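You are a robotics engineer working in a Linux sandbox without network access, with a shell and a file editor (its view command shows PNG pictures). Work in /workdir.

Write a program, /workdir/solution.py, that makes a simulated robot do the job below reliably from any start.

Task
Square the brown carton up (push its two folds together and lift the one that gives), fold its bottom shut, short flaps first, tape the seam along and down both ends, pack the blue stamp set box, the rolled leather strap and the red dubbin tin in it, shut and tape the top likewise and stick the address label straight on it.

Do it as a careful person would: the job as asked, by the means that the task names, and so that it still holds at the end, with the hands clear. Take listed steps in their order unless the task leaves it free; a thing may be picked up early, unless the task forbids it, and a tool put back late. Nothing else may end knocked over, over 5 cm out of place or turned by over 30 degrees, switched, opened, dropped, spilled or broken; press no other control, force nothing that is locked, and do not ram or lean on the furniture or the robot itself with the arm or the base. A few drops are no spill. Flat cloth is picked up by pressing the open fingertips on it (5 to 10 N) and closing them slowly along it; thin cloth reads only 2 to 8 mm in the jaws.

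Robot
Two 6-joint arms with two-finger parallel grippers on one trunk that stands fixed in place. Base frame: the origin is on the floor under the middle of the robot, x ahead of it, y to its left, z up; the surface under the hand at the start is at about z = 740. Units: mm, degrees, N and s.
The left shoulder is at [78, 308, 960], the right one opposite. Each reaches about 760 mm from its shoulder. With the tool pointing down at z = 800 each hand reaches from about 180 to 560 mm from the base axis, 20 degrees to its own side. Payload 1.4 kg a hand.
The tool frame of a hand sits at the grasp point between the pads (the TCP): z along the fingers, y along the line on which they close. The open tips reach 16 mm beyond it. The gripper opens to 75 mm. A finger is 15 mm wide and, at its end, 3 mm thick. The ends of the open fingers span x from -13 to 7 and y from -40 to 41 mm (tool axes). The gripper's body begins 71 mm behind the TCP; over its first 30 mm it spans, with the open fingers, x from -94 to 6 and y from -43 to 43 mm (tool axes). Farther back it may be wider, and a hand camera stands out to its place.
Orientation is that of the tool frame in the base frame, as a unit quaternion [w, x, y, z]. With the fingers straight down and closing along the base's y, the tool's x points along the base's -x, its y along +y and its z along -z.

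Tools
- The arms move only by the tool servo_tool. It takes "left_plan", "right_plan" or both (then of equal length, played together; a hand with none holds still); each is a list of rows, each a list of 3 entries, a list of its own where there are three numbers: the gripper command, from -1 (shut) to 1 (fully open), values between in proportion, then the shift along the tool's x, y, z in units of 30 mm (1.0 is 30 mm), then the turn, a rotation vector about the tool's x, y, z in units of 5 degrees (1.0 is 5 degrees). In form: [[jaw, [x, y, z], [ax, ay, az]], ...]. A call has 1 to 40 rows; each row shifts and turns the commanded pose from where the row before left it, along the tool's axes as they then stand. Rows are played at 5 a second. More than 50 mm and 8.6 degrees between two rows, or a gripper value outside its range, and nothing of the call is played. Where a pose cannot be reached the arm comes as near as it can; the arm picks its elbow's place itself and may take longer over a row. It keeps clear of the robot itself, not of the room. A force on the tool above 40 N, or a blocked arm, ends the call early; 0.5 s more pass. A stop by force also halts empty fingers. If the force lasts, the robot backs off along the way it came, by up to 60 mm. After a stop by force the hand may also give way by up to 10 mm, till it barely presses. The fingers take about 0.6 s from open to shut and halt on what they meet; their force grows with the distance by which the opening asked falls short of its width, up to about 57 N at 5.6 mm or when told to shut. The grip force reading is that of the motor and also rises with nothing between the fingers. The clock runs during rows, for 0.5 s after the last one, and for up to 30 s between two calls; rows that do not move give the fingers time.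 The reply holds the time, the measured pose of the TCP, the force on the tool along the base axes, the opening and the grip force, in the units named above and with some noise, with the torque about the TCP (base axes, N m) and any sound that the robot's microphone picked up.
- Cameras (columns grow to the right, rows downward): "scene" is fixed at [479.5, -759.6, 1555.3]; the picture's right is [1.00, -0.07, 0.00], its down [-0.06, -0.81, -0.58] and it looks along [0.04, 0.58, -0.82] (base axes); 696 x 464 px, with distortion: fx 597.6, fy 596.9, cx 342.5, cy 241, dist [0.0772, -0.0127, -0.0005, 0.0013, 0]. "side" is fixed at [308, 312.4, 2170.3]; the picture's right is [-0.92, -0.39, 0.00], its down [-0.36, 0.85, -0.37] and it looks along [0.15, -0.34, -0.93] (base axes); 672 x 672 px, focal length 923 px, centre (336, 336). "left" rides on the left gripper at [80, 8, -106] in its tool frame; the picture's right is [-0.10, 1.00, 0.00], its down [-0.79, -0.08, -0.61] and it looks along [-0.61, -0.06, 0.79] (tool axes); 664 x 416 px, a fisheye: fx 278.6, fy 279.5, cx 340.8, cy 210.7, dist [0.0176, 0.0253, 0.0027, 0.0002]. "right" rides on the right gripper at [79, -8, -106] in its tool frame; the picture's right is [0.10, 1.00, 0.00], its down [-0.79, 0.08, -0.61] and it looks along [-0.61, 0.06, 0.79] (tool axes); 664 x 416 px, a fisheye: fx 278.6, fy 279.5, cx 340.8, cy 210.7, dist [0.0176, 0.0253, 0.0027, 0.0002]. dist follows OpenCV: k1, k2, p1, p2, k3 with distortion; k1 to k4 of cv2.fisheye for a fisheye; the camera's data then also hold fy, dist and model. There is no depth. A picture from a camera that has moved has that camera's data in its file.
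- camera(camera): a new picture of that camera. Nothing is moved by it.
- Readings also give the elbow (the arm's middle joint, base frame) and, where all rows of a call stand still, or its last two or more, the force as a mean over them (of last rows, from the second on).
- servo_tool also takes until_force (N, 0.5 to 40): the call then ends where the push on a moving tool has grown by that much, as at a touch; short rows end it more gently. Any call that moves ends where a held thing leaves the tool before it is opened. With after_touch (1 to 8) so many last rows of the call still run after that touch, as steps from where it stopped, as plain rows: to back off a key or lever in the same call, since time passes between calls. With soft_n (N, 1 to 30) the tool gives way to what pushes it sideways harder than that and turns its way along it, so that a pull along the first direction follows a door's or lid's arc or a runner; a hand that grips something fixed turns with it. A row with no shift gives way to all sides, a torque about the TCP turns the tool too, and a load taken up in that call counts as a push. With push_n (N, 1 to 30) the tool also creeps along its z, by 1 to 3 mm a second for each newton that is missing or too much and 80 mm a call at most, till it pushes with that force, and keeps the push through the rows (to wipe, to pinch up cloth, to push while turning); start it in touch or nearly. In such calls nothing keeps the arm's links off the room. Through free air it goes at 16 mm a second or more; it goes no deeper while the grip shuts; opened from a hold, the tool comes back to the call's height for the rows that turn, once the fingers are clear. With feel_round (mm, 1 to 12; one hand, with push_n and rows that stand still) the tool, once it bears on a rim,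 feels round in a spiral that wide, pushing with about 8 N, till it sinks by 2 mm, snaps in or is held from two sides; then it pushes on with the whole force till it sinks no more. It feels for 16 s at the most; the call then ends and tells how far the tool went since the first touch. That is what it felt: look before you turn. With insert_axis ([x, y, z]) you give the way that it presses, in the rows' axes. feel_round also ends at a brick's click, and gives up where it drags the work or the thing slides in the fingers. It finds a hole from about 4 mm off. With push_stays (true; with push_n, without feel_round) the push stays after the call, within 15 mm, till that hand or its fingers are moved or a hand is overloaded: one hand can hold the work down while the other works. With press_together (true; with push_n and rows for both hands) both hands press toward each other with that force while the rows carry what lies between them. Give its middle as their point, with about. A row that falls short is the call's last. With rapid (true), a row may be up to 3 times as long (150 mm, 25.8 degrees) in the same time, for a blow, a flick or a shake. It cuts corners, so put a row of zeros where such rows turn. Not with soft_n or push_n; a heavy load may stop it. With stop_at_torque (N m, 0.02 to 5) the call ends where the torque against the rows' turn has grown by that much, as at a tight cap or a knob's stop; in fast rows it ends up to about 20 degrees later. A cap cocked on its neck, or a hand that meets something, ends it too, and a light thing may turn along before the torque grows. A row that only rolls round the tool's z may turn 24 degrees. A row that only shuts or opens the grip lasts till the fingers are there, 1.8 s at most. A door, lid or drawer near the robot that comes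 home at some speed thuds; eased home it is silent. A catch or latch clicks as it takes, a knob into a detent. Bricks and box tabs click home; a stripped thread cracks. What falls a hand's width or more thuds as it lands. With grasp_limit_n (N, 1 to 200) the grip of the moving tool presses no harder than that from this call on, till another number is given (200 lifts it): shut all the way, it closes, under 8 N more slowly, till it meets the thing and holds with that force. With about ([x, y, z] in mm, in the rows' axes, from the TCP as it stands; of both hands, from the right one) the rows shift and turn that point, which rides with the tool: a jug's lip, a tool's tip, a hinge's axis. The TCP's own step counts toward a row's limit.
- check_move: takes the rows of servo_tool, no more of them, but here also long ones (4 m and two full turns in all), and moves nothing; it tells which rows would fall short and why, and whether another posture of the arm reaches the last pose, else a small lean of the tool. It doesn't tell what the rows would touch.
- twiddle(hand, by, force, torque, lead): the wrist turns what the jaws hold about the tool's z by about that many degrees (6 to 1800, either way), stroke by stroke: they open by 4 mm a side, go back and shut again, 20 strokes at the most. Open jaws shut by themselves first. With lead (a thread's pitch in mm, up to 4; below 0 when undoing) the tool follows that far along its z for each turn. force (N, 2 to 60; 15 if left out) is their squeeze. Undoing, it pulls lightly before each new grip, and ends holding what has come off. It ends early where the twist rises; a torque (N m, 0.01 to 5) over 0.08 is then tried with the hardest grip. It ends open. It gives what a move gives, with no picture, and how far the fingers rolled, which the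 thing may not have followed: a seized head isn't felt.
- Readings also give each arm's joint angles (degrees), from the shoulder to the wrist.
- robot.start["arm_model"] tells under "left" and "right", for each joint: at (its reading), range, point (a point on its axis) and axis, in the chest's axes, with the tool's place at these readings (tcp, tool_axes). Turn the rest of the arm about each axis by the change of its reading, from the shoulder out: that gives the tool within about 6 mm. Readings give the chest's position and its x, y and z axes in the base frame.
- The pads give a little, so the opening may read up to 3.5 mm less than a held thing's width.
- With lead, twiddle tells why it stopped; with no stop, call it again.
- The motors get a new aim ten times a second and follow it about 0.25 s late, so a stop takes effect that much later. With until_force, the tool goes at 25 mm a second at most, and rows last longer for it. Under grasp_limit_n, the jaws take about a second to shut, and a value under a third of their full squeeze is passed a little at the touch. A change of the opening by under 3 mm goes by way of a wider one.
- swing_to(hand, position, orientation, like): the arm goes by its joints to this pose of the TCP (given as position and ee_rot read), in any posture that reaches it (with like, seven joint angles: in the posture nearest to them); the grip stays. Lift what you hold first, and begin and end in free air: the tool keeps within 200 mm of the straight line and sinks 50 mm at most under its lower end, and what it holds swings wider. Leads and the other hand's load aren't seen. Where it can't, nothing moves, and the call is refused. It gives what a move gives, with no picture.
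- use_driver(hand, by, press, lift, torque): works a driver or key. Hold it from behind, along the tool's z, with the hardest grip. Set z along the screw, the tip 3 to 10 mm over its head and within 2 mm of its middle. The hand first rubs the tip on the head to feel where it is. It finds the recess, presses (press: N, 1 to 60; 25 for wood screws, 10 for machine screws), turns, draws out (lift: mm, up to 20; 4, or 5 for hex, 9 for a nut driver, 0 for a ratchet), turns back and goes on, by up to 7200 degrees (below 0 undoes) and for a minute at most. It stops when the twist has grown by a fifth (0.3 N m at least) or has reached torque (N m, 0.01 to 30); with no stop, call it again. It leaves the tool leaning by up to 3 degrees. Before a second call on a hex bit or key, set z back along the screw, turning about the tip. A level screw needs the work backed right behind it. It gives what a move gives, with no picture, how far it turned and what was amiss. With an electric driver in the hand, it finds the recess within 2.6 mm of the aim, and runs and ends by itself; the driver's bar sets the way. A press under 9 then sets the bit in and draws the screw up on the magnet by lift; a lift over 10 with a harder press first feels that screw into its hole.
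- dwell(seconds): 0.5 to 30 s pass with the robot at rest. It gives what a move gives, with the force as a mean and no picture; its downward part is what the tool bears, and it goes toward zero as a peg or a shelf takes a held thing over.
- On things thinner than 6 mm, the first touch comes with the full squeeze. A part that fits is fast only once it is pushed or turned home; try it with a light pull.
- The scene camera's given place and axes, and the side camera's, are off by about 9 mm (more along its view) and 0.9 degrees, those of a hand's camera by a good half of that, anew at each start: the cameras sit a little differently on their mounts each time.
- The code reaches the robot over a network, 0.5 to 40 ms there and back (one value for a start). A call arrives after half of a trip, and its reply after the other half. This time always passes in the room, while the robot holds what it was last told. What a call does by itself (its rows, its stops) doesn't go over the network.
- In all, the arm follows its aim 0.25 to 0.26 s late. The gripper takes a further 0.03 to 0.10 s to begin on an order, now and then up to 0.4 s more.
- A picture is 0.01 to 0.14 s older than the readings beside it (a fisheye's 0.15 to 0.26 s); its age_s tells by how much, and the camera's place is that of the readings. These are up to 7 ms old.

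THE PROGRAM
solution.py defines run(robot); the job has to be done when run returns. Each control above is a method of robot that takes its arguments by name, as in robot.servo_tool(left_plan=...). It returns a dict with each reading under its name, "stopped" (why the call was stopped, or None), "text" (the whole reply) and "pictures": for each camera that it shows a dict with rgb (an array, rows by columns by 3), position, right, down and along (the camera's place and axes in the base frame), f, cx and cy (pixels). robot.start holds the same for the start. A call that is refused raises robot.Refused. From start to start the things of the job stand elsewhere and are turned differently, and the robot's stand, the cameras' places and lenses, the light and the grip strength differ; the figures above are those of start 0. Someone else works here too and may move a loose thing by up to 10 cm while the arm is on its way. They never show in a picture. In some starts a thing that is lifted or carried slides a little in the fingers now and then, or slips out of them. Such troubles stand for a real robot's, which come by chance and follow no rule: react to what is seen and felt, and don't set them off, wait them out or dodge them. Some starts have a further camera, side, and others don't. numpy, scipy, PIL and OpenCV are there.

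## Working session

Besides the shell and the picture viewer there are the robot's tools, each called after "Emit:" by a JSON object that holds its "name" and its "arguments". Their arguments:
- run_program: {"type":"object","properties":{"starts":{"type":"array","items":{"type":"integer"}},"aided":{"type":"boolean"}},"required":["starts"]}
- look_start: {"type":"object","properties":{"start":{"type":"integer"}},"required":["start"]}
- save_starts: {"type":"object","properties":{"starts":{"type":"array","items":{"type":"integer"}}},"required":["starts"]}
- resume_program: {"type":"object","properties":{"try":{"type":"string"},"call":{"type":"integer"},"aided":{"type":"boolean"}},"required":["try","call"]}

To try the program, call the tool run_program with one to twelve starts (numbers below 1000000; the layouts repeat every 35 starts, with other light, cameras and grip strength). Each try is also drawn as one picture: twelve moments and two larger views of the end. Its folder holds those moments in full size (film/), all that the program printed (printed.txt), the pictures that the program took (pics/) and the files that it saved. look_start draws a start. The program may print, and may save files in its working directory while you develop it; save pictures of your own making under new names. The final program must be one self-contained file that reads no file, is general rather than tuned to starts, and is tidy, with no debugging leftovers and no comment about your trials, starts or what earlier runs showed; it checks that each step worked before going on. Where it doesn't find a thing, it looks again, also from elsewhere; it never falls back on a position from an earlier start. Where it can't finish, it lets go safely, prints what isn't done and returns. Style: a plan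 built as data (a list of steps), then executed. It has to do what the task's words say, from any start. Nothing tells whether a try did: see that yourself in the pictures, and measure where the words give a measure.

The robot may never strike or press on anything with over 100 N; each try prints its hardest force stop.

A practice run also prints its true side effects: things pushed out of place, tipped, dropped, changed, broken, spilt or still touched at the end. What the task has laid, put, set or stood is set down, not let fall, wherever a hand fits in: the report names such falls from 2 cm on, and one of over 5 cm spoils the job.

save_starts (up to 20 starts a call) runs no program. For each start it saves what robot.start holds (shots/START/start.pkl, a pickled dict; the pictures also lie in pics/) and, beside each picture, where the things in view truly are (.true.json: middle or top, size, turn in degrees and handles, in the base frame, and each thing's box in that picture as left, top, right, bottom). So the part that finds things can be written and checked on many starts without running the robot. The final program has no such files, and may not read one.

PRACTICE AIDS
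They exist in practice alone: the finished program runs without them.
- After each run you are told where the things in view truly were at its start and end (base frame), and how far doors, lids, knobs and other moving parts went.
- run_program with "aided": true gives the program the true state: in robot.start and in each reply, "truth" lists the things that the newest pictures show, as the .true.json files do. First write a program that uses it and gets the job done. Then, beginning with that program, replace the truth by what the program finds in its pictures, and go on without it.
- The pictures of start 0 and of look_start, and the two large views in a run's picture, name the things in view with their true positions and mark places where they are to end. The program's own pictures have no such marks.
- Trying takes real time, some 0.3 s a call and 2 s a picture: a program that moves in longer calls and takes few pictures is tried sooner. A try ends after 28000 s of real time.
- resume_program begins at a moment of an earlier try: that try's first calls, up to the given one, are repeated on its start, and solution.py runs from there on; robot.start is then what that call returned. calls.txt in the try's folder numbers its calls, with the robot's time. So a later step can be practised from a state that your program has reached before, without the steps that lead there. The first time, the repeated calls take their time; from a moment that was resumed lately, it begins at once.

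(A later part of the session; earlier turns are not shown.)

```bash
cd /workdir && cat src/a_geo.py src/b_cam.py src/c_rig.py
```

```text
"""Squares up a flat carton, shuts and tapes its bottom, packs it, shuts and tapes its top and labels it.

Units are mm, degrees and N. Poses are 4 x 4 matrices in the base frame; the helpers take whole arrays of them.
"""
import re

import cv2
import numpy as np
from scipy.optimize import least_squares
from scipy.sparse.csgraph import shortest_path
from scipy.spatial.transform import Rotation

# ---------------------------------------------------------------------------------------------------- geometry

X, Y, Z = np.eye(3)
TABLE = 740.0


class Failed(Exception):
    """A step did not go as it should."""


def require(condition, complaint):
    if not condition:
        raise Failed(complaint)


def sin(deg):
    return np.sin(np.radians(deg))


def cos(deg):
    return np.cos(np.radians(deg))


def wrap(deg, period=360):
    return (deg + period / 2) % period - period / 2


def heading(v):
    return np.degrees(np.arctan2(v[..., 1], v[..., 0]))


def norm(v):
    return np.sqrt((v * v).sum(-1))


def unit(v):
    return v / (norm(v)[..., None] + 1e-12)


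def vec(*parts):
    return np.stack(np.broadcast_arrays(*parts), -1).astype(float)


def every(*choices):
    """All combinations of the choices, as one flat array for each."""
    return [a.ravel() for a in np.meshgrid(*choices, indexing='ij')]


def pose(p=(0, 0, 0), R=np.eye(3)):
    T = np.zeros(np.broadcast_shapes(np.shape(p)[:-1], np.shape(R)[:-2]) + (4, 4))
    T[..., :3, :3], T[..., :3, 3], T[..., 3, 3] = R, p, 1
    return T


def shift(x=0, y=0, z=0):
    return pose(vec(x, y, z))


def turn(axis, deg):
    k, deg = np.cross(np.eye(3), axis), np.asarray(deg)[..., None, None]
    return pose(R=np.eye(3) + sin(deg) * k + (1 - cos(deg)) * (k @ k))


def spot(x, y, z, yaw=0):
    return shift(x, y, z) @ turn(Z, yaw)


def origin(T):
    return T[..., :3, 3]


def yaw_of(T):
    return heading(T[..., :3, 0])


def inv(T):
    return np.linalg.inv(T)


def apply(T, p):
    """One point, or rows of points, carried by one pose or by many."""
    p = np.asarray(p, float)
    if p.ndim == 1:
        return T[..., :3, :3] @ p + origin(T)
    return p @ np.swapaxes(T[..., :3, :3], -1, -2) + origin(T)[..., None, :]


def nudge(T, x):
    """T shifted by x[:3] and turned about its own origin by the rotation vector x[3:]."""
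    return pose(origin(T) + x[..., :3], Rotation.from_rotvec(np.radians(x[..., 3:])).as_matrix() @ T[:3, :3])


def change(A, B):
    """The nudge that takes A to B."""
    return np.r_[origin(B) - origin(A), np.degrees(Rotation.from_matrix(B[:3, :3] @ A[:3, :3].T).as_rotvec())]


def aim(yaw=0, pitch=0, roll=0):
    """Tool axes that point down, tipped by pitch toward the heading yaw, and rolled."""
    return turn(Z, yaw) @ turn(Y, 180 - np.asarray(pitch)) @ turn(Z, roll)


def carry(T, balls):
    """Balls (x, y, z, radius) carried by poses."""
    p = apply(T, balls[:, :3])
    return np.concatenate([p, np.broadcast_to(balls[:, 3:], p.shape[:-1] + (1,))], -1)


def block(T, low, high):
    """A cuboid as the pose of its middle and its half sizes."""
    low, high = np.array(low, float), np.array(high, float)
    return T @ pose((low + high) / 2), (high - low) / 2


def off_blocks(balls, blocks):
    gap = np.inf
    for T, half in blocks:
        out = np.abs(apply(inv(T), balls[..., :3])) - half
        gap = np.minimum(gap, norm(np.maximum(out, 0)) + np.minimum(out.max(-1), 0))
    return gap - balls[..., 3]


def off_balls(a, b):
    return (norm(a[..., :, None, :3] - b[..., None, :, :3]) - b[..., None, :, 3]).min(-1) - a[..., 3]


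# -------------------------------------------------------------------------------------------------- arm model

FINGERTIP = np.array([-2.0, 0, 16])
BY_TIP = pose(-FINGERTIP)
FURNITURE = {'table': [block(np.eye(4), (150, -1000, 500), (1200, 1000, TABLE))],
             'shelf': [block(np.eye(4), (-300, -400, 800), (160, 400, 853))],
             'shoulders': [block(shift(y=y), (0, -60, 853), (122, 60, 1005)) for y in (300, -300)],
             'board': [block(shift(690, 0, TABLE) @ turn(Y, 20), (0, -550, 0), (200, -40, 320))]}
FINGER_BALLS = np.array([(x, side * y, z, r, side) for x, y, z, r in (
    (-2, 0, 10, 6), (-9, 1, -8, 10), (-8, 5, -32, 13), (-35, 5, -32, 13), (-9, 11, -60, 15), (-45, 11, -60, 15), (-83, 11, -60, 15))
    for side in (1, -1)], float)
PALM_BALLS = np.array([(x, y, -82, 18) for x in (-14, -44, -74) for y in (26, -26)]
                      + [(x, y, -78, 9) for x in (-1, -87) for y in (36, -36)]
                      + [(-44, 0, -125, 32), (80, 0, -115, 27), (30, 0, -105, 10)], float)


class Chain:
    """Kinematics of one arm, with joint angles counted from the posture in which the hand points straight ahead."""

    def __init__(self, model, chest):
        joints, neutral = [0, 1, 3, 4, 5, 6], np.array([0, 0, 90, 0, 90, 0])
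        T, points, axes = chest, [], []
        for j, angle in zip(joints, neutral):
            point, axis = np.array(model['point'][j], float), unit(np.array(model['axis'][j], float))
            points.append(apply(T, point))
            axes.append(T[:3, :3] @ axis)
            T = T @ pose(point) @ turn(axis, angle - model['at'][j]) @ pose(-point)
        p = np.array(points)
        sense = np.sign((np.array(axes) * [Z, Y, Y, Y, Z, X]).sum(1))
        self.limits = np.sort((np.array(model['range'])[joints].T - neutral) * sense, 0)
        self.base = np.r_[p[0, :2], p[1, 2]]
        self.offset, self.link = p[1, 0] - p[0, 0], p[4, 0] - p[3, 0]
        self.upper, self.fore = norm(p[2] - p[1]), norm(p[3] - p[2])
        self.crank = 90 - heading((p[3] - p[2])[::2])
        self.wrist = apply(turn(Y, -90), [p[4, 0], p[5, 1], p[5, 2]] - apply(T, model['tcp']))

    def frames(self, q):
        """The tool's pose, and a point on each joint's axis with that axis."""
        column = pose(self.base) @ turn(Z, q[..., 0])
        shoulder = column @ shift(self.offset) @ turn(Y, q[..., 1])
        elbow = shoulder @ shift(z=self.upper) @ turn(Y, q[..., 2] + self.crank)
        knuckle = elbow @ shift(z=self.fore) @ turn(Y, q[..., 3] - self.crank)
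        wrist = knuckle @ shift(self.link) @ turn(Z, q[..., 4])
        links = np.stack([column, shoulder, elbow, knuckle, wrist, wrist], -3)
        axes = np.einsum('...jab,jb->...ja', links[..., :3, :3], np.array([Z, Y, Y, Y, Z, X]))
        return wrist @ turn(X, q[..., 5]) @ turn(Y, 90) @ pose(-self.wrist), origin(links), axes

    def tool(self, q):
        return self.frames(q)[0]

    def joints(self, T):
        """Joint angles for tool poses; a pose beyond reach gives an elbow angle beyond its limit."""
        w = apply(T, self.wrist) - self.base
        azimuth = heading(w)
        R = turn(Z, -azimuth) @ T
        pitch = -heading(R[..., :3:2, 2])
        arm = vec(w[..., 2] + self.link * sin(pitch), norm(w[..., :2]) - self.link * cos(pitch) - self.offset)
        a, b = self.upper, self.fore
        bend = np.degrees(np.arccos(np.clip((norm(arm) ** 2 - a * a - b * b) / (2 * a * b), -1, 1)))
        lift = heading(arm) - heading(vec(a + b * cos(bend), b * sin(bend)))
        return vec(azimuth, lift, bend - self.crank, wrap(pitch - lift - bend + self.crank),
                   np.degrees(np.arcsin(np.clip(R[..., 1, 2], -1, 1))), heading(R[..., 1, 1::-1]))

    def slack(self, q):
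        """Degrees left to the nearest joint limit or to a nearly stretched elbow."""
        return np.minimum(np.minimum(q - self.limits[0], self.limits[1] - q).min(-1), q[..., 2] + self.crank - 12)

    def torques(self, q, loads=()):
        """Joint torques (N m) of the arm's own weight, and of forces at points of the tool."""
        T, at, axes = self.frames(q)

        def moment(place, force, last=6):
            return np.cross(axes, place[..., None, :] - at) @ force / 1000 * (np.arange(6) < last)
        own = (moment(at[..., 1:3, :].mean(-2), -14 * Z, 2) + moment(at[..., 2:4, :].mean(-2), -10 * Z, 3)
               + moment(at[..., 4, :], -5 * Z, 4) + moment(apply(T, (-44, 0, -110)), -9 * Z))
        return own, sum((moment(apply(T, point), force) for force, point in loads), 0 * own)

    def balls(self, q, width, held):
        """Balls that cover the fingers (first), what they hold, the hand and the arm."""
        T, at, _ = self.frames(q)
        fingers = FINGER_BALLS[:, :4] + np.outer(FINGER_BALLS[:, 4], [0, width / 2, 0, 0])
        t = np.linspace(0, 1, 6)[:, None]
        shoulder, elbow, knuckle, wrist = (at[..., k:k + 1, :] for k in range(1, 5))
        arm = np.concatenate([shoulder + (elbow - shoulder) * t[3:5], elbow + (knuckle - elbow) * t, wrist], -2)
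        radii = np.broadcast_to(np.array([36, 36, 44, 36, 32, 30, 32, 40, 42.0])[:, None], arm.shape[:-1] + (1,))
        return np.concatenate([carry(T, np.r_[fingers, held, PALM_BALLS]), np.concatenate([arm, radii], -1)], -2)
from a_geo import *
# ---------------------------------------------------------------------------------------------------- cameras


def blur(image, sigma):
    return cv2.GaussianBlur(image, (0, 0), sigma)


class View:
    """One picture with its lens, its place as given and its place T as calibrated."""

    def __init__(self, name, data):
        self.name = name
        self.rgb = np.ascontiguousarray(data['rgb'])
        u, _, vt = np.linalg.svd(np.column_stack([data['right'], data['down'], data['along']]))
        self.given = self.T = pose(data['position'], u @ vt)
        self.focal = vec(data['f'], data.get('fy', data['f']))
        self.centre = vec(data['cx'], data['cy'])
        self.fisheye = data.get('model') == 'fisheye'
        self.dist = np.array(data.get('dist', np.zeros(5)), float)
        self.posture = None
        self.arms = np.zeros((0, 4))

    def project(self, points):
        """The pixels of points, and whether they are in the picture."""
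        p = (np.asarray(points, float) - origin(self.T)) @ self.T[:3, :3]
        if self.fisheye:
            angle = np.arctan2(norm(p[..., :2]), p[..., 2])
            xy = unit(p[..., :2]) * (angle * np.polyval(np.r_[self.dist[3::-1], 1], angle ** 2))[..., None]
            seen = angle < 1.1
        else:
            x, y = np.moveaxis(p[..., :2] / np.maximum(p[..., 2:], 1), -1, 0)
            rr, (k1, k2, p1, p2, k3) = x * x + y * y, self.dist
            s = 1 + rr * (k1 + rr * (k2 + rr * k3)) + 2 * (p1 * y + p2 * x)
            xy, seen = vec(x * s + p2 * rr, y * s + p1 * rr), rr < 1
        uv = xy * self.focal + self.centre
        return uv, seen & ((uv > 1) & (uv < np.array(self.rgb.shape[1::-1]) - 2)).all(-1)

    def rays(self, uv):
        K = np.r_[np.c_[np.diag(self.focal), self.centre], [Z]]
        undistort = cv2.fisheye.undistortPoints if self.fisheye else cv2.undistortPoints
        xy = undistort(np.array(uv, float).reshape(-1, 1, 2), K, self.dist)[:, 0]
        return unit(vec(*xy.T, 1)) @ self.T[:3, :3].T

    def sample(self, image, points):
        uv, seen = self.project(points)
        return cv2.remap(image, uv.astype(np.float32), None, cv2.INTER_LINEAR), seen
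from b_cam import *
# ----------------------------------------------------------------------------------------------------- motion

STIFFNESS = np.radians([300, 350, 280, 12, 12, 12])  # N m a degree
FRICTION = np.array([0.05, 0.27, 0.15, 0.68, 0.58, 1.0])  # degrees by which a moving joint trails
NOTHING = np.zeros((0, 4))
NO_FORCE = (np.zeros(3), FINGERTIP)
# An arm's flaws: nudge of its camera's mount (6), nudge of its base (6), joint offsets (6), degrees of give a N m (4).
USUAL_FLAWS = np.r_[np.zeros(18), 0.05, 0.0, 0.36, 0.75]
FLAW_SPREAD = np.r_[[5] * 3, [.5] * 3, [4] * 3, [.6] * 3, [1.0] * 3, [2.5] * 3, .1, .1, .3, .3]


class Arm:
    """One arm: where it is read, where it truly is, and what it was last told."""

    def __init__(self, name, reply):
        self.name = name
        self.chain = Chain(reply['arm_model'][name], pose(reply['chest position'], np.array(reply['chest axes']).T))
        self.flaws = USUAL_FLAWS
        self.opening, self.held, self.weight = 75.0, NOTHING, NO_FORCE
        self.read(reply)
        self.restart()

    def read(self, reply):
        w, x, y, z = reply[self.name + '_ee_rot']
        self.reading = pose(reply[self.name + '_position'], Rotation.from_quat([x, y, z, w]).as_matrix())
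        self.q = self.chain.joints(self.reading)
        self.width = reply[self.name + '_width']

    def restart(self):
        """Goes on from the reading, as the robot does after a stop."""
        self.command, self.push = self.reading, NO_FORCE
        self.trim, self.drag = np.zeros(6), np.zeros(6)
        self.goal = self.here

    def loads(self, push=None):
        force, point = push or self.push
        return [self.weight, (-force, point)]

    def stance(self, flaws):
        return nudge(pose(self.chain.base), flaws[6:12]) @ pose(-self.chain.base)

    def unread(self, q, loads, flaws):
        """The part of the joint angles that the motors do not read."""
        return flaws[12:18] + sum(self.chain.torques(q, loads)) * np.r_[0, flaws[18:], 0]

    def true_tool(self, q, loads, flaws):
        return self.stance(flaws) @ self.chain.tool(q + self.unread(q, loads, flaws))

    def true_camera(self, view, flaws):
        mount = inv(self.chain.tool(view.posture[0])) @ view.given
        return self.true_tool(*view.posture, flaws) @ mount @ nudge(np.eye(4), flaws[:6])

    @property
    def here(self):
        return self.true_tool(self.q, self.loads(), self.flaws)

    @property
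    def above(self):
        """How far the hand is above where it was sent."""
        return self.here[2, 3] - self.goal[2, 3]

    def joints(self, T, push=None):
        """The joint readings at which the tool is truly at T."""
        true = self.chain.joints(inv(self.stance(self.flaws)) @ T)
        return true - self.unread(true - self.flaws[12:18], self.loads(push), self.flaws)

    def balls(self, q=None, opening=None):
        q = self.q if q is None else q
        true = q + self.unread(q, self.loads(), self.flaws)
        balls = self.chain.balls(true, self.width if opening is None else opening, self.held)
        balls[..., :3] = apply(self.stance(self.flaws), balls[..., :3])
        return balls

    def orders(self, path, push, opening):
        """The openings and poses to command so that the tool follows true poses, ahead of the joints' friction and give."""
        q = self.joints(np.array([self.goal, *path]), push)
        share = np.minimum(np.arange(len(q)) / min(len(path), 5), 1)[:, None]
        old, new = (self.chain.torques(q, self.loads(p))[1] for p in (self.push, push))
        give = (old * (1 - share) + new * share) / STIFFNESS
        openings, orders = np.linspace(self.opening, opening, len(q)), []
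        for k in range(1, len(q)):
            self.drag = np.clip(self.drag + (q[k] - q[k - 1]) / 0.5, -1, 1)
            self.trim = self.trim * np.exp(-norm(q[k] - q[k - 1]) / 30)
            angles = np.clip(q[k] - give[k] + self.drag * FRICTION + self.trim, *(self.chain.limits + [[.7], [-.7]]))
            orders.append((openings[k], self.chain.tool(angles)))
        self.goal, self.push, self.opening = path[-1], push, opening
        return orders

    def rows(self, orders):
        """The rows that give these orders, each with the order that it leads up to."""
        rows = []
        for opening, target in orders:
            way = change(self.command, target)
            parts = int(max(norm(way[:3]) / 49, norm(way[3:]) / 8.5)) + 1
            for T in nudge(self.command, np.outer(np.arange(1, parts + 1) / parts, way)):
                step, self.command = change(np.eye(4), inv(self.command) @ T), T
                rows.append(([opening / 37.5 - 1, list(step[:3] / 30), list(step[3:] / 5)], (opening, T)))
        return rows


class Rig:
    """Both arms and the cameras. Poses are true ones, and travel keeps clear of the blocks in room."""

    def __init__(self, robot):
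        self.robot = robot
        self.left, self.right = self.arms = [Arm(name, robot.start) for name in ('left', 'right')]
        self.fixed = {name: np.zeros(6) for name in ('scene', 'side') if name in robot.start['pictures']}
        self.room = dict(FURNITURE)
        self.heard = ''
        self.random = np.random.default_rng(0)

    def other(self, arm):
        return self.right if arm is self.left else self.left

    def take(self, reply):
        for arm in self.arms:
            arm.read(reply)
        self.heard += f" {reply.get('heard') or ''}"
        return reply

    def wait(self, seconds):
        self.take(self.robot.dwell(seconds=seconds))

    def play(self, paths, pushes=None, openings=None, **options):
        """Leads arms along their paths together, a pose a row. A push is a force, or a force and a point of the tool."""
        pushes = {arm: (pushes or {}).get(arm, arm.push) for arm in paths}
        pushes = {arm: p if isinstance(p, tuple) else (p, FINGERTIP) for arm, p in pushes.items()}
        for arm, path in paths.items():
            require(arm.chain.slack(arm.joints(np.array(path))).min() > -1.5, f'the {arm.name} hand cannot reach')
        self.send({arm: arm.orders(path, pushes[arm], (openings or {}).get(arm, arm.opening)) for arm, path in paths.items()}, options)

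    def send(self, orders, options):
        """Gives the arms their orders. If they stop only because a flap has slid off the fingers, they go on."""
        plans = {arm: arm.rows(each) for arm, each in orders.items()}
        count = max(map(len, plans.values()))
        for arm, rows in plans.items():
            rows += arm.rows(orders[arm][-1:]) * (count - len(rows))
        for first in range(0, count, 40):
            part = {arm.name + '_plan': [row for row, _ in rows[first:first + 40]] for arm, rows in plans.items()}
            reply = self.take(self.robot.servo_tool(**part, **options))
            trouble = reply['stopped'] or next((key for key in reply if 'out of reach' in key), None)
            slid = re.search(r'row (\d+) \((\w+) hand\): the held thing left', trouble or '')
            if slid and not getattr(self, slid[2]).held.size:
                rest = {arm: [order for _, order in plans[arm][first + int(slid[1]) - 1:]] if arm in plans else [(arm.opening, arm.command)]
                        for arm in self.arms}
                for arm in self.arms:
                    arm.command = arm.reading
                return self.send(rest, options)
            if trouble:
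                for arm in self.arms if reply['stopped'] else orders:
                    arm.restart()
                raise Failed(f'the move was stopped: {trouble}')

    def move(self, goals, pushes=None, step=12, rows=1, settle=0, **options):
        """Moves arms in straight lines through their poses, by step mm a row."""
        goals = {**{arm: arm.goal for arm in pushes or {}}, **goals}
        goals = {arm: np.reshape(T, (-1, 4, 4)) for arm, T in goals.items()}
        paths = {arm: [arm.goal] for arm in goals}
        legs = max(map(len, goals.values()))
        for leg in range(legs):
            ways = {arm: change(paths[arm][-1], T[min(leg, len(T) - 1)]) for arm, T in goals.items()}
            count = max(max(norm(w[:3]) / step, norm(w[3:]) / min(step / 2, 6.5)) for w in ways.values())
            count = int(np.ceil(max(count, rows, 3 / legs if pushes else 1)))
            for arm, way in ways.items():
                paths[arm] += list(nudge(paths[arm][-1], np.outer(np.arange(1, count + 1) / count, way)))
        self.play({arm: path[1:] for arm, path in paths.items()}, pushes, **options)
        self.settle(goals, settle)

    def settle(self, arms, tries=2):
        """Trims the commands until the hands, in free air, are where they were sent."""
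        for _ in range(tries):
            off = [arm for arm in arms if norm(change(arm.here, arm.goal) * [1, 1, 1, 1.5, 1.5, 1.5]) > 1.8]
            for arm in off:
                error = arm.joints(arm.goal) - arm.q
                arm.trim = arm.trim + error
            if off:
                self.play({arm: [arm.goal] for arm in off})

    def feel_down(self, arm, T, step):
        """Lowers a hand toward a pose in short steps, until something bears it."""
        way, free = change(arm.goal, T), arm.above
        count = int(np.ceil(-way[2] / step))
        for stop in nudge(arm.goal, np.outer(np.arange(1, count + 1) / count, way)):
            self.move({arm: stop})
            if arm.above - free > 4.5:
                self.move({arm: shift(z=arm.above - free - 1) @ stop})
                return

    def jaws(self, openings, force=200):
        for arm, opening in openings.items():
            arm.opening = opening
        self.move({arm: arm.goal for arm in openings}, rows=4 if force == 200 else 7, grasp_limit_n=force)

    def gaps(self, arm, q, opening=None, touching=0, graze=0, ignore=(), also=(), other=None):
        """The arm's gaps to each thing in the room and to the other arm; its first balls may be touching things."""
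        balls = arm.balls(q, opening)
        groups = [group for name, group in self.room.items() if name not in ignore] + [also]
        gaps = [off_blocks(balls[..., touching:, :], group).min(-1) + graze for group in groups]
        other = self.other(arm).balls() if other is None else other
        return vec(*gaps, off_balls(balls, other).min(-1) - 28 if other.size else np.inf)

    def rate(self, arm, paths, **context):
        """How comfortably the arm does each of some paths: under zero, it cannot."""
        q = arm.joints(paths)
        slack = arm.chain.slack(q).min(-1)
        ease = np.minimum(1.5 * (slack - 2), 25)
        fit = slack > 0
        if fit.any():
            ease[fit] = np.minimum(ease[fit], self.gaps(arm, q[fit], **context).min((-2, -1)))
        return np.where(fit, ease, ease - 100)

    def choose(self, arm, paths, cost=0, **context):
        """The number of the path that suits the arm best."""
        ease = self.rate(arm, paths, **context)
        require(ease.max() > -3, f'the {arm.name} hand has no room to work')
        return np.argmax(np.where(ease >= min(ease.max(), 2), ease - cost, -np.inf))

    def route(self, arm, goal, opening):
        """A way by the joints to the goal that keeps clear of everything, found on a random roadmap."""
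        ends = arm.joints(np.array([arm.goal, goal]))
        require(arm.chain.slack(ends[1]) > 0, f'the {arm.name} hand cannot reach')
        weights = np.array([7, 7, 6, 4, 3, 1.5])

        def gaps(q):
            return np.concatenate([self.gaps(arm, q, width) for width in sorted({arm.opening, opening})], -1)

        def free(q):
            wanted = (end_gaps + 0.1 * norm((q[:, None] - ends) * weights)[..., None]).min(1)
            return (gaps(q) > np.minimum(wanted, 20)).all(-1)

        def line(a, b, step):
            return np.linspace(a, b, int(norm((b - a) * weights) / step) + 2)
        nodes, shut, end_gaps = ends, [], np.minimum(gaps(ends), 22) - 3
        for spread in (0, 12, 20, 30, 45):
            new = ends[0] + self.random.random((5 * spread, 1)) * (ends[1] - ends[0])
            new = new + self.random.normal(0, spread, new.shape) * [.6, .8, 1, 1.4, 1, 1]
            if spread:
                nodes = np.r_[nodes, new[(arm.chain.slack(new) > 3) & free(new)]]
            lengths = (norm((nodes[:, None] - nodes) * weights) + 30) ** (1.15 if spread else 1)
            for _ in range(150):
                for i, j in shut:
                    lengths[i, j] = lengths[j, i] = np.inf
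                before = shortest_path(lengths, indices=0, return_predecessors=True)[1]
                if before[1] < 0:
                    break
                stops = [1]
                while stops[0]:
                    stops.insert(0, before[stops[0]])
                legs = list(zip(stops, stops[1:]))
                bad = [(i, j) for i, j in legs if not free(line(nodes[i], nodes[j], 12)).all()]
                if not bad:
                    return np.concatenate([line(nodes[i], nodes[j], 4)[1:] for i, j in legs])
                shut += bad
        raise Failed(f'the {arm.name} hand finds no free way')

    def travel(self, arm, goal, opening=None, step=45, settle=0):
        """Takes a hand through free air to a pose, setting its opening on the way."""
        opening = arm.opening if opening is None else opening
        way = arm.true_tool(self.route(arm, goal, opening), arm.loads(), arm.flaws)
        path = [arm.goal]
        for T in way[:-1]:
            d = change(path[-1], T)
            if max(norm(d[:3]) / (step - 5), norm(d[3:]) / 6) > 1:
                path.append(T)
        arm.opening = opening
        self.play({arm: path[1:] + [goal]}, {arm: NO_FORCE})
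        self.settle([arm], settle)

    def withdraw(self, arm):
        """Takes the load off a hand and draws it back or up, whichever way is freest."""
        arm.goal, arm.trim = arm.here, np.zeros(6)
        ways = unit(np.array([Z, Z - arm.goal[:3, 2], -arm.goal[:3, 2]]))
        paths = pose(ways[:, None] * np.arange(0, 81, 10)[:, None]) @ arm.goal
        q = arm.joints(paths)
        reached = np.minimum.accumulate(arm.chain.slack(q) > min(arm.chain.slack(arm.q) - 0.5, 4), 1)
        best = np.argmax(np.where(reached, np.minimum(self.gaps(arm, q).min(-1), 30), 0).sum(1))
        self.move({arm: paths[best, max(reached[best].sum() - 1, 0)]}, {arm: NO_FORCE})

    def look(self, *arms, fixed=True):
        """Pictures from the cameras of these arms and from the fixed ones."""
        if arms:
            self.wait(0.5)
        views = []
        for source in [*arms, *(self.fixed if fixed else ())]:
            name = getattr(source, 'name', source)
            view = View(name, self.robot.camera(camera=name)['pictures'][name])
            if source in arms:
                view.posture = source.q, source.loads()
                view.T = source.true_camera(view, source.flaws)
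            else:
                view.T = nudge(view.given, self.fixed[name])
            view.arms = np.concatenate([arm.balls() for arm in self.arms])
            views.append(view)
        return views
```

```bash
cd /workdir && cat src/f_job.py
```

```text
from e_see import *
# ---------------------------------------------------------------------------------------------- looking about

# Stops of the left and right hand: x, y, z, yaw, pitch, roll.
SURVEY = [((330, 200, 960, 0, 0, 0), (330, -330, 960, 0, 0, 0)), ((380, 200, 900, 0, 0, 45), (400, -300, 900, 0, 0, -45)),
          ((380, 220, 900, 0, 0, -50), (400, -300, 900, 0, 0, 60)), ((420, 280, 920, 25, 25, 0), (420, -130, 930, 35, 10, 0)),
          ((470, 220, 930, 0, 25, 0), (470, -230, 1000, 60, 35, 0)), ((480, 150, 900, 0, 45, 60), (500, -300, 920, 30, 35, -70)),
          ((400, 80, 930, -30, 10, 0), (480, -420, 920, -10, 25, 0)), ((480, -70, 950, -45, 35, 0), (330, -520, 950, -20, 0, 0)),
          ((450, -30, 920, -90, 30, 0), (380, -500, 920, -75, 30, 0)), ((440, -150, 990, -60, 45, 0), (440, -560, 940, -10, 22, 0)),
          ((480, -80, 960, -60, 40, -50), (400, -480, 880, 0, 0, 90))]
# Where a thing is sought when it is not where it was last seen: the middle and the reach of (x, y, yaw).
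HAUNTS = {'flat carton': ((450, -130, 0), (200, 240, 35)), 'tape gun': ((480, -520, 10), (200, 260, 70)),
          'label': ((570, 110, -10), (200, 240, 55)), 'tray': ((400, 120, 0), (200, 240, 30)),
          'stamp set box': ((440, 20, 0), (230, 380, 90)), 'dubbin tin': ((420, 20, 0), (230, 380, 0)),
          'leather strap': ((420, 20, 0), (230, 380, 0))}
WORK = np.array([475.0, -240, 27])  # where both hands reach all round the carton
TURNING = np.array([465.0, -275, 8])
PACKING = np.array([472.0, -274, 28])
SIGHT = turn(Y, 16) @ shift(-80, 0, 106)  # the tool, from a line of sight that passes the fingers


class Job:
    """The rig, and what is known about the things on the table."""

    def __init__(self, robot):
        self.rig = Rig(robot)
        self.left, self.right = self.rig.arms
        self.shapes, self.places = dict(SHAPES), {}
        self.guises = {name: [shape] for name, shape in dict(SHAPES, carton=OPENED).items()}  # how each thing may be lying
        self.holding, self.grasp = {}, {}
        self.gun_home = None

    def note(self, name, place, shape=None):
        self.shapes[name] = shape or self.shapes[name]
        self.places[name] = np.array(place, float)
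        self.rig.room[name] = self.shapes[name].blocks(self.places[name])

    def frame(self, name):
        return self.shapes[name].frame(self.places[name])

    def hold(self, arm, name, grasp, body):
        self.holding[arm], self.grasp[arm], arm.held = name, grasp, carry(inv(grasp), body)
        self.guises[name] = [SHAPES[name], *GUISES.get(name, ())]
        self.rig.room.pop(name, None)

    def let_go(self, arm):
        """Notes that what a hand held now lies under it."""
        name, T = self.holding.pop(arm), arm.here @ inv(self.grasp[arm])
        arm.held, arm.weight = NOTHING, NO_FORCE
        self.note(name, np.r_[origin(T)[:2], yaw_of(T)])

    def behind_carton(self, points, eyes):
        line = points[..., None, :] + unit(eyes - points)[..., None, :] * np.arange(20, 320, 12)[:, None]
        return off_blocks(vec(*np.moveaxis(line, -1, 0), 6), self.rig.room.get('carton', [])).min(-1) < 0

    def rest(self, arm):
        self.rig.travel(arm, shift(290, 400 if arm is self.left else -450, 980) @ aim(0, 10))

    def watch(self, arm, target, distance=260, slant=20, side=0 * Z, away_from=None):
        """Turns a hand's camera on a point: from near where the hand is, from one side, or from well away from a place."""
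        yaw, pitch, roll, share = every(np.arange(-120, 121, 15), slant + np.array([0, -12, 12, 24]), (0, -40, 40), (1, 0.85, 1.2))
        eyes = pose(target) @ aim(yaw, pitch, roll) @ shift(z=-distance * share)
        poses = eyes @ SIGHT
        cost = norm(arm.joints(poses) - arm.q) / 12 + np.abs(pitch - slant) / 4 + np.abs(share - 1) * 20
        cost += 30 * self.behind_carton(target, origin(eyes)) + 150 * (eyes[:, :3, 2] @ side)
        if away_from is not None:
            cost -= np.minimum(norm(origin(poses) - away_from), 200) / 8
        self.rig.travel(arm, poses[self.rig.choose(arm, poses[:, None], cost, opening=75)], None if arm.held.size else 75)

    def match(self, shape, views, guess, reach, tries):
        """Fits a shape in the views that show most of where it may be. Gives how sure the fit is, and the place."""
        def best(points):
            return sorted(views, key=lambda v: -np.multiply(*v.sample(v.open, points[None])).mean())[:6]
        if tries > 400:
            area = patch(*(guess[:2] + np.outer(np.linspace(-1, 1, 5), reach[:2])).T, TABLE + 30)
            guess, reach = shape.fit(best(area), guess, reach, tries), np.minimum(reach, 15)
        corners = shape.outline(guess)[:, 0]
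        views = [v for v in best(corners) if isinstance(shape, Carton) or not self.behind_carton(corners.mean(0), origin(v.T))]
        if not views:
            return 0, guess
        place = shape.fit(views, guess, reach)
        edges, colour = shape.evidence(place, views)
        return min(1.5 * edges, colour) if shape.marks else edges, place

    def search(self, name, views, guess, reach, tries=400, least=0.42):
        """Tells whether a thing is within reach of a guessed place, and notes where."""
        best = least
        for shape in self.guises[name]:
            sureness, place = self.match(shape, views, np.array(guess, float), np.array(reach, float), tries)
            if sureness > best:
                self.note(name, place, shape)
                best = sureness
            if best > 0.8:
                break
        return best > least

    def zones(self, name):
        """Where to seek a thing, the likeliest place first: a guess, a reach and a number of tries for each."""
        before = self.places.get(name)
        if name == 'carton':
            zones = [(before, (25, 25, 10, 12, 6, 6, 6, 6), 400), (before, (120, 120, 35, 12, 3, 3, 3, 3), 3000)]
            if self.shapes[name] is OPENED:
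                return zones + [(np.r_[before[:3], 45, np.zeros(4)], (120, 150, 35, 45, 0, 0, 0, 0), 3000)]
            return zones + [(before, (30, 30, 12, 6, 60, 60, 60, 60), 3000)]
        middle, wide = HAUNTS[name]
        near = [(before, np.minimum(wide, (20, 20, 8)), 400), (before, (130, 130, 180 if name in GUISES else 35), 3000)]
        return near * (before is not None) + [(middle, wide, 3000)]

    def find(self, name, arms, views=None):
        """Looks for a thing where it was, then wherever it may be, then from elsewhere. Tells how far it has moved."""
        before, zones = self.places.get(name), self.zones(name)
        for attempt in range(4):
            views = views or [study(v) for v in self.rig.look(*arms)]
            if any(self.search(name, views, *zone) for zone in zones):
                moved = self.places[name] - (self.places[name] if before is None else before)
                return norm(moved[:3] * [1, 1, 2])
            target = zones[-1 if attempt > 1 else 0][0][:2]
            for arm in arms if attempt < 3 else ():
                self.watch(arm, np.r_[target, TABLE + 40], 360, 30, away_from=origin(arm.goal))
            views = None
        raise Failed(f'the {name} is nowhere to be seen')

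    def find_again(self, name):
        """Looks for a thing if it has been lost."""
        if name not in self.rig.room:
            x, y, _ = self.places[name]
            arm = self.left if y > 0 else self.right
            self.watch(arm, vec(x, y, TABLE + 40), 300, 10)
            self.find(name, [arm])

    def approach(self, name, arms, go):
        """Lets go() bring the hands up to a thing until the thing proves to be still in its place."""
        for _ in range(4):
            go()
            ready = [arm.goal for arm in arms]
            if self.find(name, arms) < 10 and all(arm.goal is T for arm, T in zip(arms, ready)):
                return
        raise Failed(f'the {name} keeps moving')

    def find_carton(self):
        for arm in self.rig.arms:
            self.watch(arm, origin(self.frame('carton')), 380, 45)
        self.find('carton', self.rig.arms)
        return self.places['carton']


def survey(job):
    rig, views = job.rig, []
    for number, stops in enumerate(SURVEY):
        ways = {arm: np.linspace(*arm.joints(np.array([arm.goal, shift(*stop[:3]) @ aim(*stop[3:])])), 6)[1:]
                for arm, stop in zip(rig.arms, stops)}
        rig.move({arm: arm.true_tool(q, arm.loads(), arm.flaws) for arm, q in ways.items()}, step=45)
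        views += rig.look(*rig.arms, fixed=number in (0, 8))
    support = calibrate(rig, views)
    require(np.median(support) > 60, 'the cameras do not agree')
    views = [study(v) for v in views]
    for name in HAUNTS:
        job.find(name, [job.right if HAUNTS[name][0][1] < 0 else job.left], views)


# ----------------------------------------------------------------------------------- squaring and turning over

def clear_spot(job):
    """Where the carton can be opened and leant over without touching anything, as near the work place as can be."""
    x, y, yaw = job.places['flat carton']
    spots = vec(*every(np.clip(x, 430, 480) + np.array([0, -20]), y - np.arange(40, 171, 10), np.clip(yaw + np.arange(-20, 21, 10), 0, 20)))
    leant = OPENED.outline(np.c_[spots, np.tile([-45, 0, 0, 0, 0], (len(spots), 1))]).reshape(len(spots), -1, 3)
    others = [b for name in HAUNTS if name != 'flat carton' for b in job.rig.room[name]]
    gaps = off_blocks(np.pad(leant, ((0, 0), (0, 0), (0, 1))), others).min(-1)
    return spots[np.argmax(np.minimum(gaps, 35) * 10 - norm((spots - WORK) * [1, 1, 3]))]


def upper_fold(angle):
    """Where the right fold is, from the middle of the wall on the table, when the end walls have risen by the angle."""
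    return shift(0, -(LONG - 2) - (2 * WIDE - 4) * cos(angle), 4 + (2 * WIDE - 4) * sin(angle))


# The end walls' angle, the share of the way to the clear spot, the fingertips' gap to the folds and their height over them,
# the right hand's lean away from the carton, and how far its finger reaches down past the fold.
OPENING = np.array([(2, 0, 9, 60, 25, 0), (2, 0, 9, 14, 25, 0), (2, 0, 8, 1, 25, 0), (2, 0, -2, 0, 25, 0), (9, 0, -3, 0, 25, 0),
                    (25, 0, -3, 0, 22, 0), (42, 0, -3, 0, 15, 0), (60, 0, -3, 0, 6, 1), (70, 0, -3, 2, 0, 2), (80, .5, -3, 2, -5, 3),
                    (90, 1, -3, 2, -10, 4), (93, 1, -2, 2, -25, 9), *((angle, 1, 0, 3, -38, 17) for angle in (95, 108, 122, 136))])


def square_up(job):
    for height, force in ((0, 22), (1.5, 25), (-1.5, 25), (3, 28), (0, 28)):
        if 'carton' in job.places and job.find_carton()[3] < 13:
            return
        push_folds(job, 'carton' if 'carton' in job.places else 'flat carton', height, force)
    raise Failed('the carton does not stay square')


def opening_paths(job, name, height):
    """Each hand's way and opening. A flat fold gives only if it is pushed right between its layers, so one fingertip
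    pushes while the other slides on the table and sets the height. As the right fold rises, the finger rolls over it."""
    rig, (angle, share, gap, lift, lean, depth) = job.rig, OPENING.T
    start = job.places[name][:3].copy()
    if name == 'carton':
        start[:2], ajar = origin(OPENED.parts(job.places[name])[NEAR])[:2], 90 - job.places[name][3]
        if ajar > 4.5:
            angle, lean, depth = np.maximum(angle, ajar), np.minimum(lean, 6), np.maximum(depth, 12)
    x, y, yaw = (start + np.outer(share, clear_spot(job) - start)).T
    more, pitch, twist = (a[:, None] for a in every((0, -6, 7, -11), (12, 22, 32, 42, 50), (0, 15, 30, -15, -30)))
    cost = (np.abs(more) * 1.5 + pitch / 3 + np.maximum(twist / 4, -twist))[:, 0]
    hands = {job.left: (-1, shift(0, LONG - 2 + gap, 4 + lift + 6 * (OPENING[:, 0] > 65)), 37, 0, 4),
             job.right: (1, shift(0, -gap, height + lift) @ upper_fold(angle), lean, depth, 10 + height)}
    ways, openings, feeder = {}, {}, [(T, halves + 12) for T, halves in rig.room['label']]
    for arm, (side, fold, lean, depth, level) in hands.items():
        axes = turn(X, side * (lean + more)) @ shift(0, -0.3 * depth, -depth) @ aim(-side * twist, pitch)
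        ahead, higher, slope = side * axes[:, :1, 1, 0], axes[:, :1, 2, 0], np.abs(axes[:, :1, 2, 1])
        corner = np.clip(ahead * 100, -7.5, 7.5)  # of the fingertip's edge, the point that meets the fold first
        spans = np.clip((level - higher * corner - 7.5 * np.abs(higher)) / (slope + 1e-9), 6, 40 if np.min(depth) == 0 else 6)
        paths = spot(x, y, TABLE, yaw) @ fold @ axes @ shift(-corner, -side * spans / 2) @ BY_TIP
        best = rig.choose(arm, paths, cost, opening=spans[0, 0] - 6, touching=4, graze=8, ignore=[name], also=feeder, other=NOTHING)
        ways[arm], openings[arm] = paths[best], spans[best, 0] - 6
    return ways, openings


def push_folds(job, name, height, force):
    """Pushes the folds together, and lifts the right one if it gives."""
    rig, left, right = job.rig, job.left, job.right

    def come():
        ways, openings = opening_paths(job, name, height)
        for arm in rig.arms:
            rig.travel(arm, ways[arm][0], openings[arm])

    def go(part, push, left_down, right_down, step):
        """Tells by how much the hands are too far apart: they are held back unless the fold gives."""
        pushes = {left: -0.7 * push * along - left_down * Z, right: push * along - right_down * Z}
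        rig.move({arm: path[part] for arm, path in ways.items()}, pushes, step=step)
        return (change(left.goal, left.here) - change(right.goal, right.here))[:3] @ along
    job.approach(name, rig.arms, come)
    ways, openings = opening_paths(job, name, height)
    along = job.frame(name)[:3, 1]
    if name == 'flat carton':
        del rig.room[name]
        job.note('carton', np.r_[apply(job.frame(name), -WIDE * Y)[:2], job.places[name][2], 88, np.zeros(4)], OPENED)
    rig.move({arm: path[1] for arm, path in ways.items()}, step=25, settle=1, openings=openings)
    rig.move({arm: path[2] for arm, path in ways.items()}, step=6, settle=1)
    apart = [go(*part) for part in ((3, 5, 4, 4, 3), (3, force, 9, 1, 4), (4, force, 9, 0, 4), (4, 7, 6, 0, 4), (slice(5, 7), 7, 6, 0, 8))]
    if min(apart) < -25 or apart[-1] > apart[1] + 12:
        go(slice(5, 2, -1), 2, 4, 0, 8)
        go(slice(2, None, -1), 0, 0, 0, 15)
        return
    go(7, 4, 4, 0, 8)
    go(slice(8, 13), 3, 0, 2, 10)
    job.note('carton', np.r_[clear_spot(job), np.zeros(5)])
    lean_over(job, ways[right][12:])


def lean_over(job, arc):
    """Bearing on the upper fold, bends the end walls well past upright, so that they spring back to square."""
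    rig, left, right = job.rig, job.left, job.right
    along = job.frame('carton')[:3, 1]
    rig.move({}, {right: 2.5 * along - 7 * Z})
    rig.move({left: [pose(30 * along + 25 * Z) @ left.goal, pose(170 * along + 100 * Z) @ left.goal]}, {left: 0 * Z}, step=30)
    rig.move({right: arc[1:]}, step=10)
    rig.wait(5)
    rig.move({right: arc[-2::-1]}, {right: -1 * Z}, step=14)
    rig.move({right: pose(25 * Z - 45 * along) @ arc[0]}, {right: 0 * Z})


def put_carton(job, shape, destination, within=30):
    """Sees to it that the carton lies this way up at about this place."""
    place = job.find_carton()
    if job.shapes['carton'] is not shape or norm((place[:3] - destination) * [1, 1, 3]) > within:
        carry_carton(job, shape, destination)
        place = job.find_carton()
    require(job.shapes['carton'] is shape, 'the carton has not turned over')
    job.guises['carton'] = [shape]
    require(norm((place[:3] - destination) * [1, 1, 3]) <= within, 'the carton is not in its place')


def carrying_paths(job, shape, destination):
    """The ways of both hands, and of the middles of the end walls that they squeeze."""
    rig, left, right = job.rig, job.left, job.right
    carton, place = job.shapes['carton'], job.places['carton']
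    angle, lift, out, back, gap = np.array([
        (0, 0, 0, 0, 25), (0, 0, 0, 0, 10), (0, 0, 0, 0, 0), (0, 16, 0, 0, 0), (0, 18, .5, 0, 0), (0, 18, 1, 0, 0),
        *((angle, 18, 1, 0, 0) for angle in range(15, 91, 15)), (90, 18, 1, .5, 0), (90, 16, 1, 1, 0), (90, 1, 1, 1, 0),
        (90, 1, 1, 1, 3), (90, 1, 1, 1, 25)]).T
    angle, midway = (0 * angle, (place[:3] + destination) / 2) if shape is carton else (angle, TURNING)
    points = apply(inv(carton.frame(place)), carton.outline(place).reshape(-1, 3))
    x, y, yaw = (place[:3] + np.outer(out, midway - place[:3]) + np.outer(back, destination - midway)).T
    frames = spot(x, y, TABLE + lift - apply(turn(Y, angle), points)[..., 2].min(-1), yaw) @ turn(Y, angle)
    walls = frames @ inv(carton.frame(place)) @ carton.parts(place)[[1, 3], None] @ shift(2 + gap)
    spin, tilt = every(np.arange(0, 360, 10), (15, 25, 35, 42))
    around, lean = (a[:, None] for a in every(np.arange(-10, 81, 10), (32, 29, 26)))
    pivots = turn(Y, -around) @ turn(X, lean - 0.5 * (yaw - TURNING[2])) @ aim() @ shift(2, -40, -15)
    ways = {left: walls[0] @ (turn(X, spin) @ aim(180, 90 - tilt) @ BY_TIP)[:, None], right: pose(origin(walls[1])) @ turn(Z, yaw) @ pivots}
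    costs, swept = {left: tilt / 4, right: -2 * lean[:, 0]}, [block(frames, points.min(0), points.max(0))]
    context = dict(opening=75, touching=14, ignore=['carton'], also=swept, other=NOTHING)
    return {arm: T[rig.choose(arm, T, costs[arm], **context)] for arm, T in ways.items()}, origin(walls)


def carry_carton(job, shape, destination):
    """Lifts the carton by its end walls and sets it down, if need be a quarter turn on, with its near side up.

    The left hand's two fingertips turn it; one of the right hand's is the pivot.
    """
    rig, left, right = job.rig, job.left, job.right

    def come():
        for arm, path in carrying_paths(job, shape, destination)[0].items():
            rig.travel(arm, path[0], 75)
    job.approach('carton', rig.arms, come)
    carton, place = job.shapes['carton'], job.places['carton']
    job.guises['carton'] = list({carton, shape})
    come()
    paths, walls = carrying_paths(job, shape, destination)
    for first, last, force, step in ((1, 2, 0, 12), (2, 3, 0, 4), (2, 3, 12, 4), (3, 12, 12, 10), (12, 15, 12, 9), (15, 16, 0, 1), (16, 17, 0, 12)):
        inward = force * unit(walls[1, last - 1] - walls[0, last - 1])
        rig.move({arm: path[first:last] for arm, path in paths.items()}, {left: inward, right: -inward}, step=step, settle=first == 1)
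    job.note('carton', np.r_[destination, place[3], place[4:] * (shape is carton)], shape)


# ------------------------------------------------------------------------------------------------ the tape gun

ROLLER = np.array([142.0, -51, 0])
GUN_BALLS = np.array([(x, -16, 0, 17) for x in range(-140, -30, 25)] + [(*p, 30) for p in circle(26, 0, 37, 11, 6)]
                     + [(105, -30, -10, 18), (140, -48, 14, 14), (140, -48, -14, 14)], float)
CARRYING_GRASPS = shift(np.array([-64] * 6 + [-85]), -16.5, 0) @ aim(0, np.array([0, 10, 20, 30, 40, 50, 50]))
TAPING_GRASPS = shift(-42, -16.5, 0) @ aim(0, np.array([15]), 180)
GUN_STAND = spot(385, -605, 769, 42) @ shift(42, 16.5)


def take_gun(job, grasps):
    rig, arm = job.rig, job.right

    def way_in():
        paths = shift(z=np.array([75, 30, 0])) @ job.frame('tape gun') @ grasps[:, None]
        return paths[rig.choose(arm, paths, np.arange(len(grasps)) * 6, opening=60, touching=14, ignore=['tape gun'])]
    job.approach('tape gun', [arm], lambda: rig.travel(arm, way_in()[0], 60))
    path = way_in()
    rig.move({arm: path[1:]}, step=20, settle=2)
    rig.jaws({arm: 0})
    require(15 < arm.width < 28, 'the tape gun is not in the hand')
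    hold_gun(job, inv(job.frame('tape gun')) @ path[-1])
    job.gun_home = job.gun_home or (job.frame('tape gun'), job.grasp[arm])
    rig.move({arm: shift(z=45) @ arm.goal}, step=10)


def hold_gun(job, grasp):
    job.hold(job.right, 'tape gun', grasp, GUN_BALLS)
    job.right.weight = -4.2 * Z, apply(inv(grasp), (15, 0, 0))


def seat_of_gun(view, tool):
    """The taping grasp as it now is, from the outline of the red disc in the tape roll."""
    view.arms = NOTHING
    red = cv2.morphologyEx((study(view).colours['red'] > 0).astype(np.uint8), cv2.MORPH_OPEN, np.ones((7, 7)))
    outlines = cv2.findContours(red, cv2.RETR_EXTERNAL, cv2.CHAIN_APPROX_NONE)[0]
    require(outlines, 'the tape gun is not in the hand')
    disc, slid = cv2.convexHull(max(outlines, key=cv2.contourArea)), np.zeros(4)

    def grasp(x):
        return TAPING_GRASPS[0] @ shift(*x[:3]) @ turn(Y, x[3])

    def pixels(x):
        return view.project(apply(tool @ inv(grasp(x)), circle(37, 23.5, 37, 11, 60)))[0]

    def misfit(x):
        return np.r_[[cv2.pointPolygonTest(disc, tuple(uv), True) for uv in pixels(x)[shown]], x / (5, 1.5, 1, 8)]
    for _ in range(3):
        shown = pixels(slid)[:, 1] > 12
        slid = least_squares(lambda x: misfit(x - 100), slid + 100, loss='soft_l1', diff_step=1e-3).x - 100
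    require(shown.sum() > 10 and np.median(np.abs(misfit(slid))) < 2, 'the tape gun sits askew')
    return grasp(slid)


def check_gun(job):
    arm = job.right
    hold_gun(job, seat_of_gun(job.rig.look(arm, fixed=False)[0], arm.here))


def lay_gun(job, T):
    rig, arm = job.rig, job.right
    down = T @ job.grasp[arm]
    rig.travel(arm, shift(z=45) @ down, step=30, settle=1)
    rig.move({arm: shift(z=1) @ down}, step=8)
    job.let_go(arm)
    rig.jaws({arm: 60})
    rig.move({arm: shift(z=70) @ down}, step=20)


def park_gun(job):
    job.find_again('tape gun')
    if norm(change(job.frame('tape gun'), GUN_STAND) * [1, 1, 1, 2, 2, 2]) > 25:
        take_gun(job, CARRYING_GRASPS)
        lay_gun(job, GUN_STAND)


def shove_carton(job, distance):
    """Pushes the carton along its seam by the right end wall, and turns it toward the way that it stands for work."""
    rig, right, box = job.rig, job.right, job.frame('carton')
    swing = np.clip(WORK[2] - yaw_of(box), -distance / 5, distance / 5)
    boxes = box @ shift(y=distance * np.array([0, 0, 1, 1])) @ turn(Z, swing * np.array([0, 0, 1, 1]))
    lean, pitch = (a[:, None] for a in every((0, 15, 30, 45), (0, 12, 25)))
    paths = boxes @ shift(0, -LONG - np.array([30, 7, 7, 36]), 38 - 40 * sin(lean)) @ turn(Y, -lean) @ aim(90, pitch, 180) @ BY_TIP
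    panels = [(boxes @ inv(box) @ T, halves) for T, halves in rig.room['carton']]
    path = paths[rig.choose(right, paths, lean[:, 0] / 3, opening=75, touching=14, graze=12, ignore=['carton'], also=panels, other=NOTHING)]
    job.rest(job.left)
    rig.travel(right, path[0], 75, settle=1)
    rig.move({right: path[1:3]}, {right: 2.5 * box[:3, 1]}, step=8)
    rig.move({right: path[3]}, {right: NO_FORCE})
    job.note('carton', np.r_[origin(boxes[-1])[:2], yaw_of(boxes[-1]), job.places['carton'][3:]])


def make_room(job):
    """Moves the shut carton until both hands reach all of its top and the tape gun's own place is free."""
    room, distances = job.rig.room, np.arange(0, 200, 10)
    for _ in range(4):
        job.find_carton()
        box = job.frame('carton')
        ways = pose(np.outer(distances, box[:3, 1]))
        gaps = off_blocks(carry(inv(ways) @ job.gun_home[0], GUN_BALLS), room['carton']).min(-1)
        walls = carry(ways @ box, np.pad(rim(WIDE, LONG, -45).reshape(-1, 3), ((0, 0), (0, 1))))
        beyond = off_blocks(walls, room['tray'] + room['label']).min(-1)
        distance = distances[np.argmax(np.minimum(gaps, 50) + np.minimum(origin(ways @ box)[:, 1], -225) + 5 * np.minimum(beyond, 20))]
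        if distance <= 20:
            return
        shove_carton(job, distance)
    raise Failed('the carton does not slide')


def return_gun(job):
    if job.gun_home:
        home, grasp = job.gun_home
        require(off_blocks(carry(home, GUN_BALLS), job.rig.room['carton']).min() > 10, 'the carton is in the way')
        park_gun(job)
        take_gun(job, grasp[None])
        lay_gun(job, home)
        require(job.find('tape gun', [job.right]) < 35, 'the tape gun is not back in its place')
```

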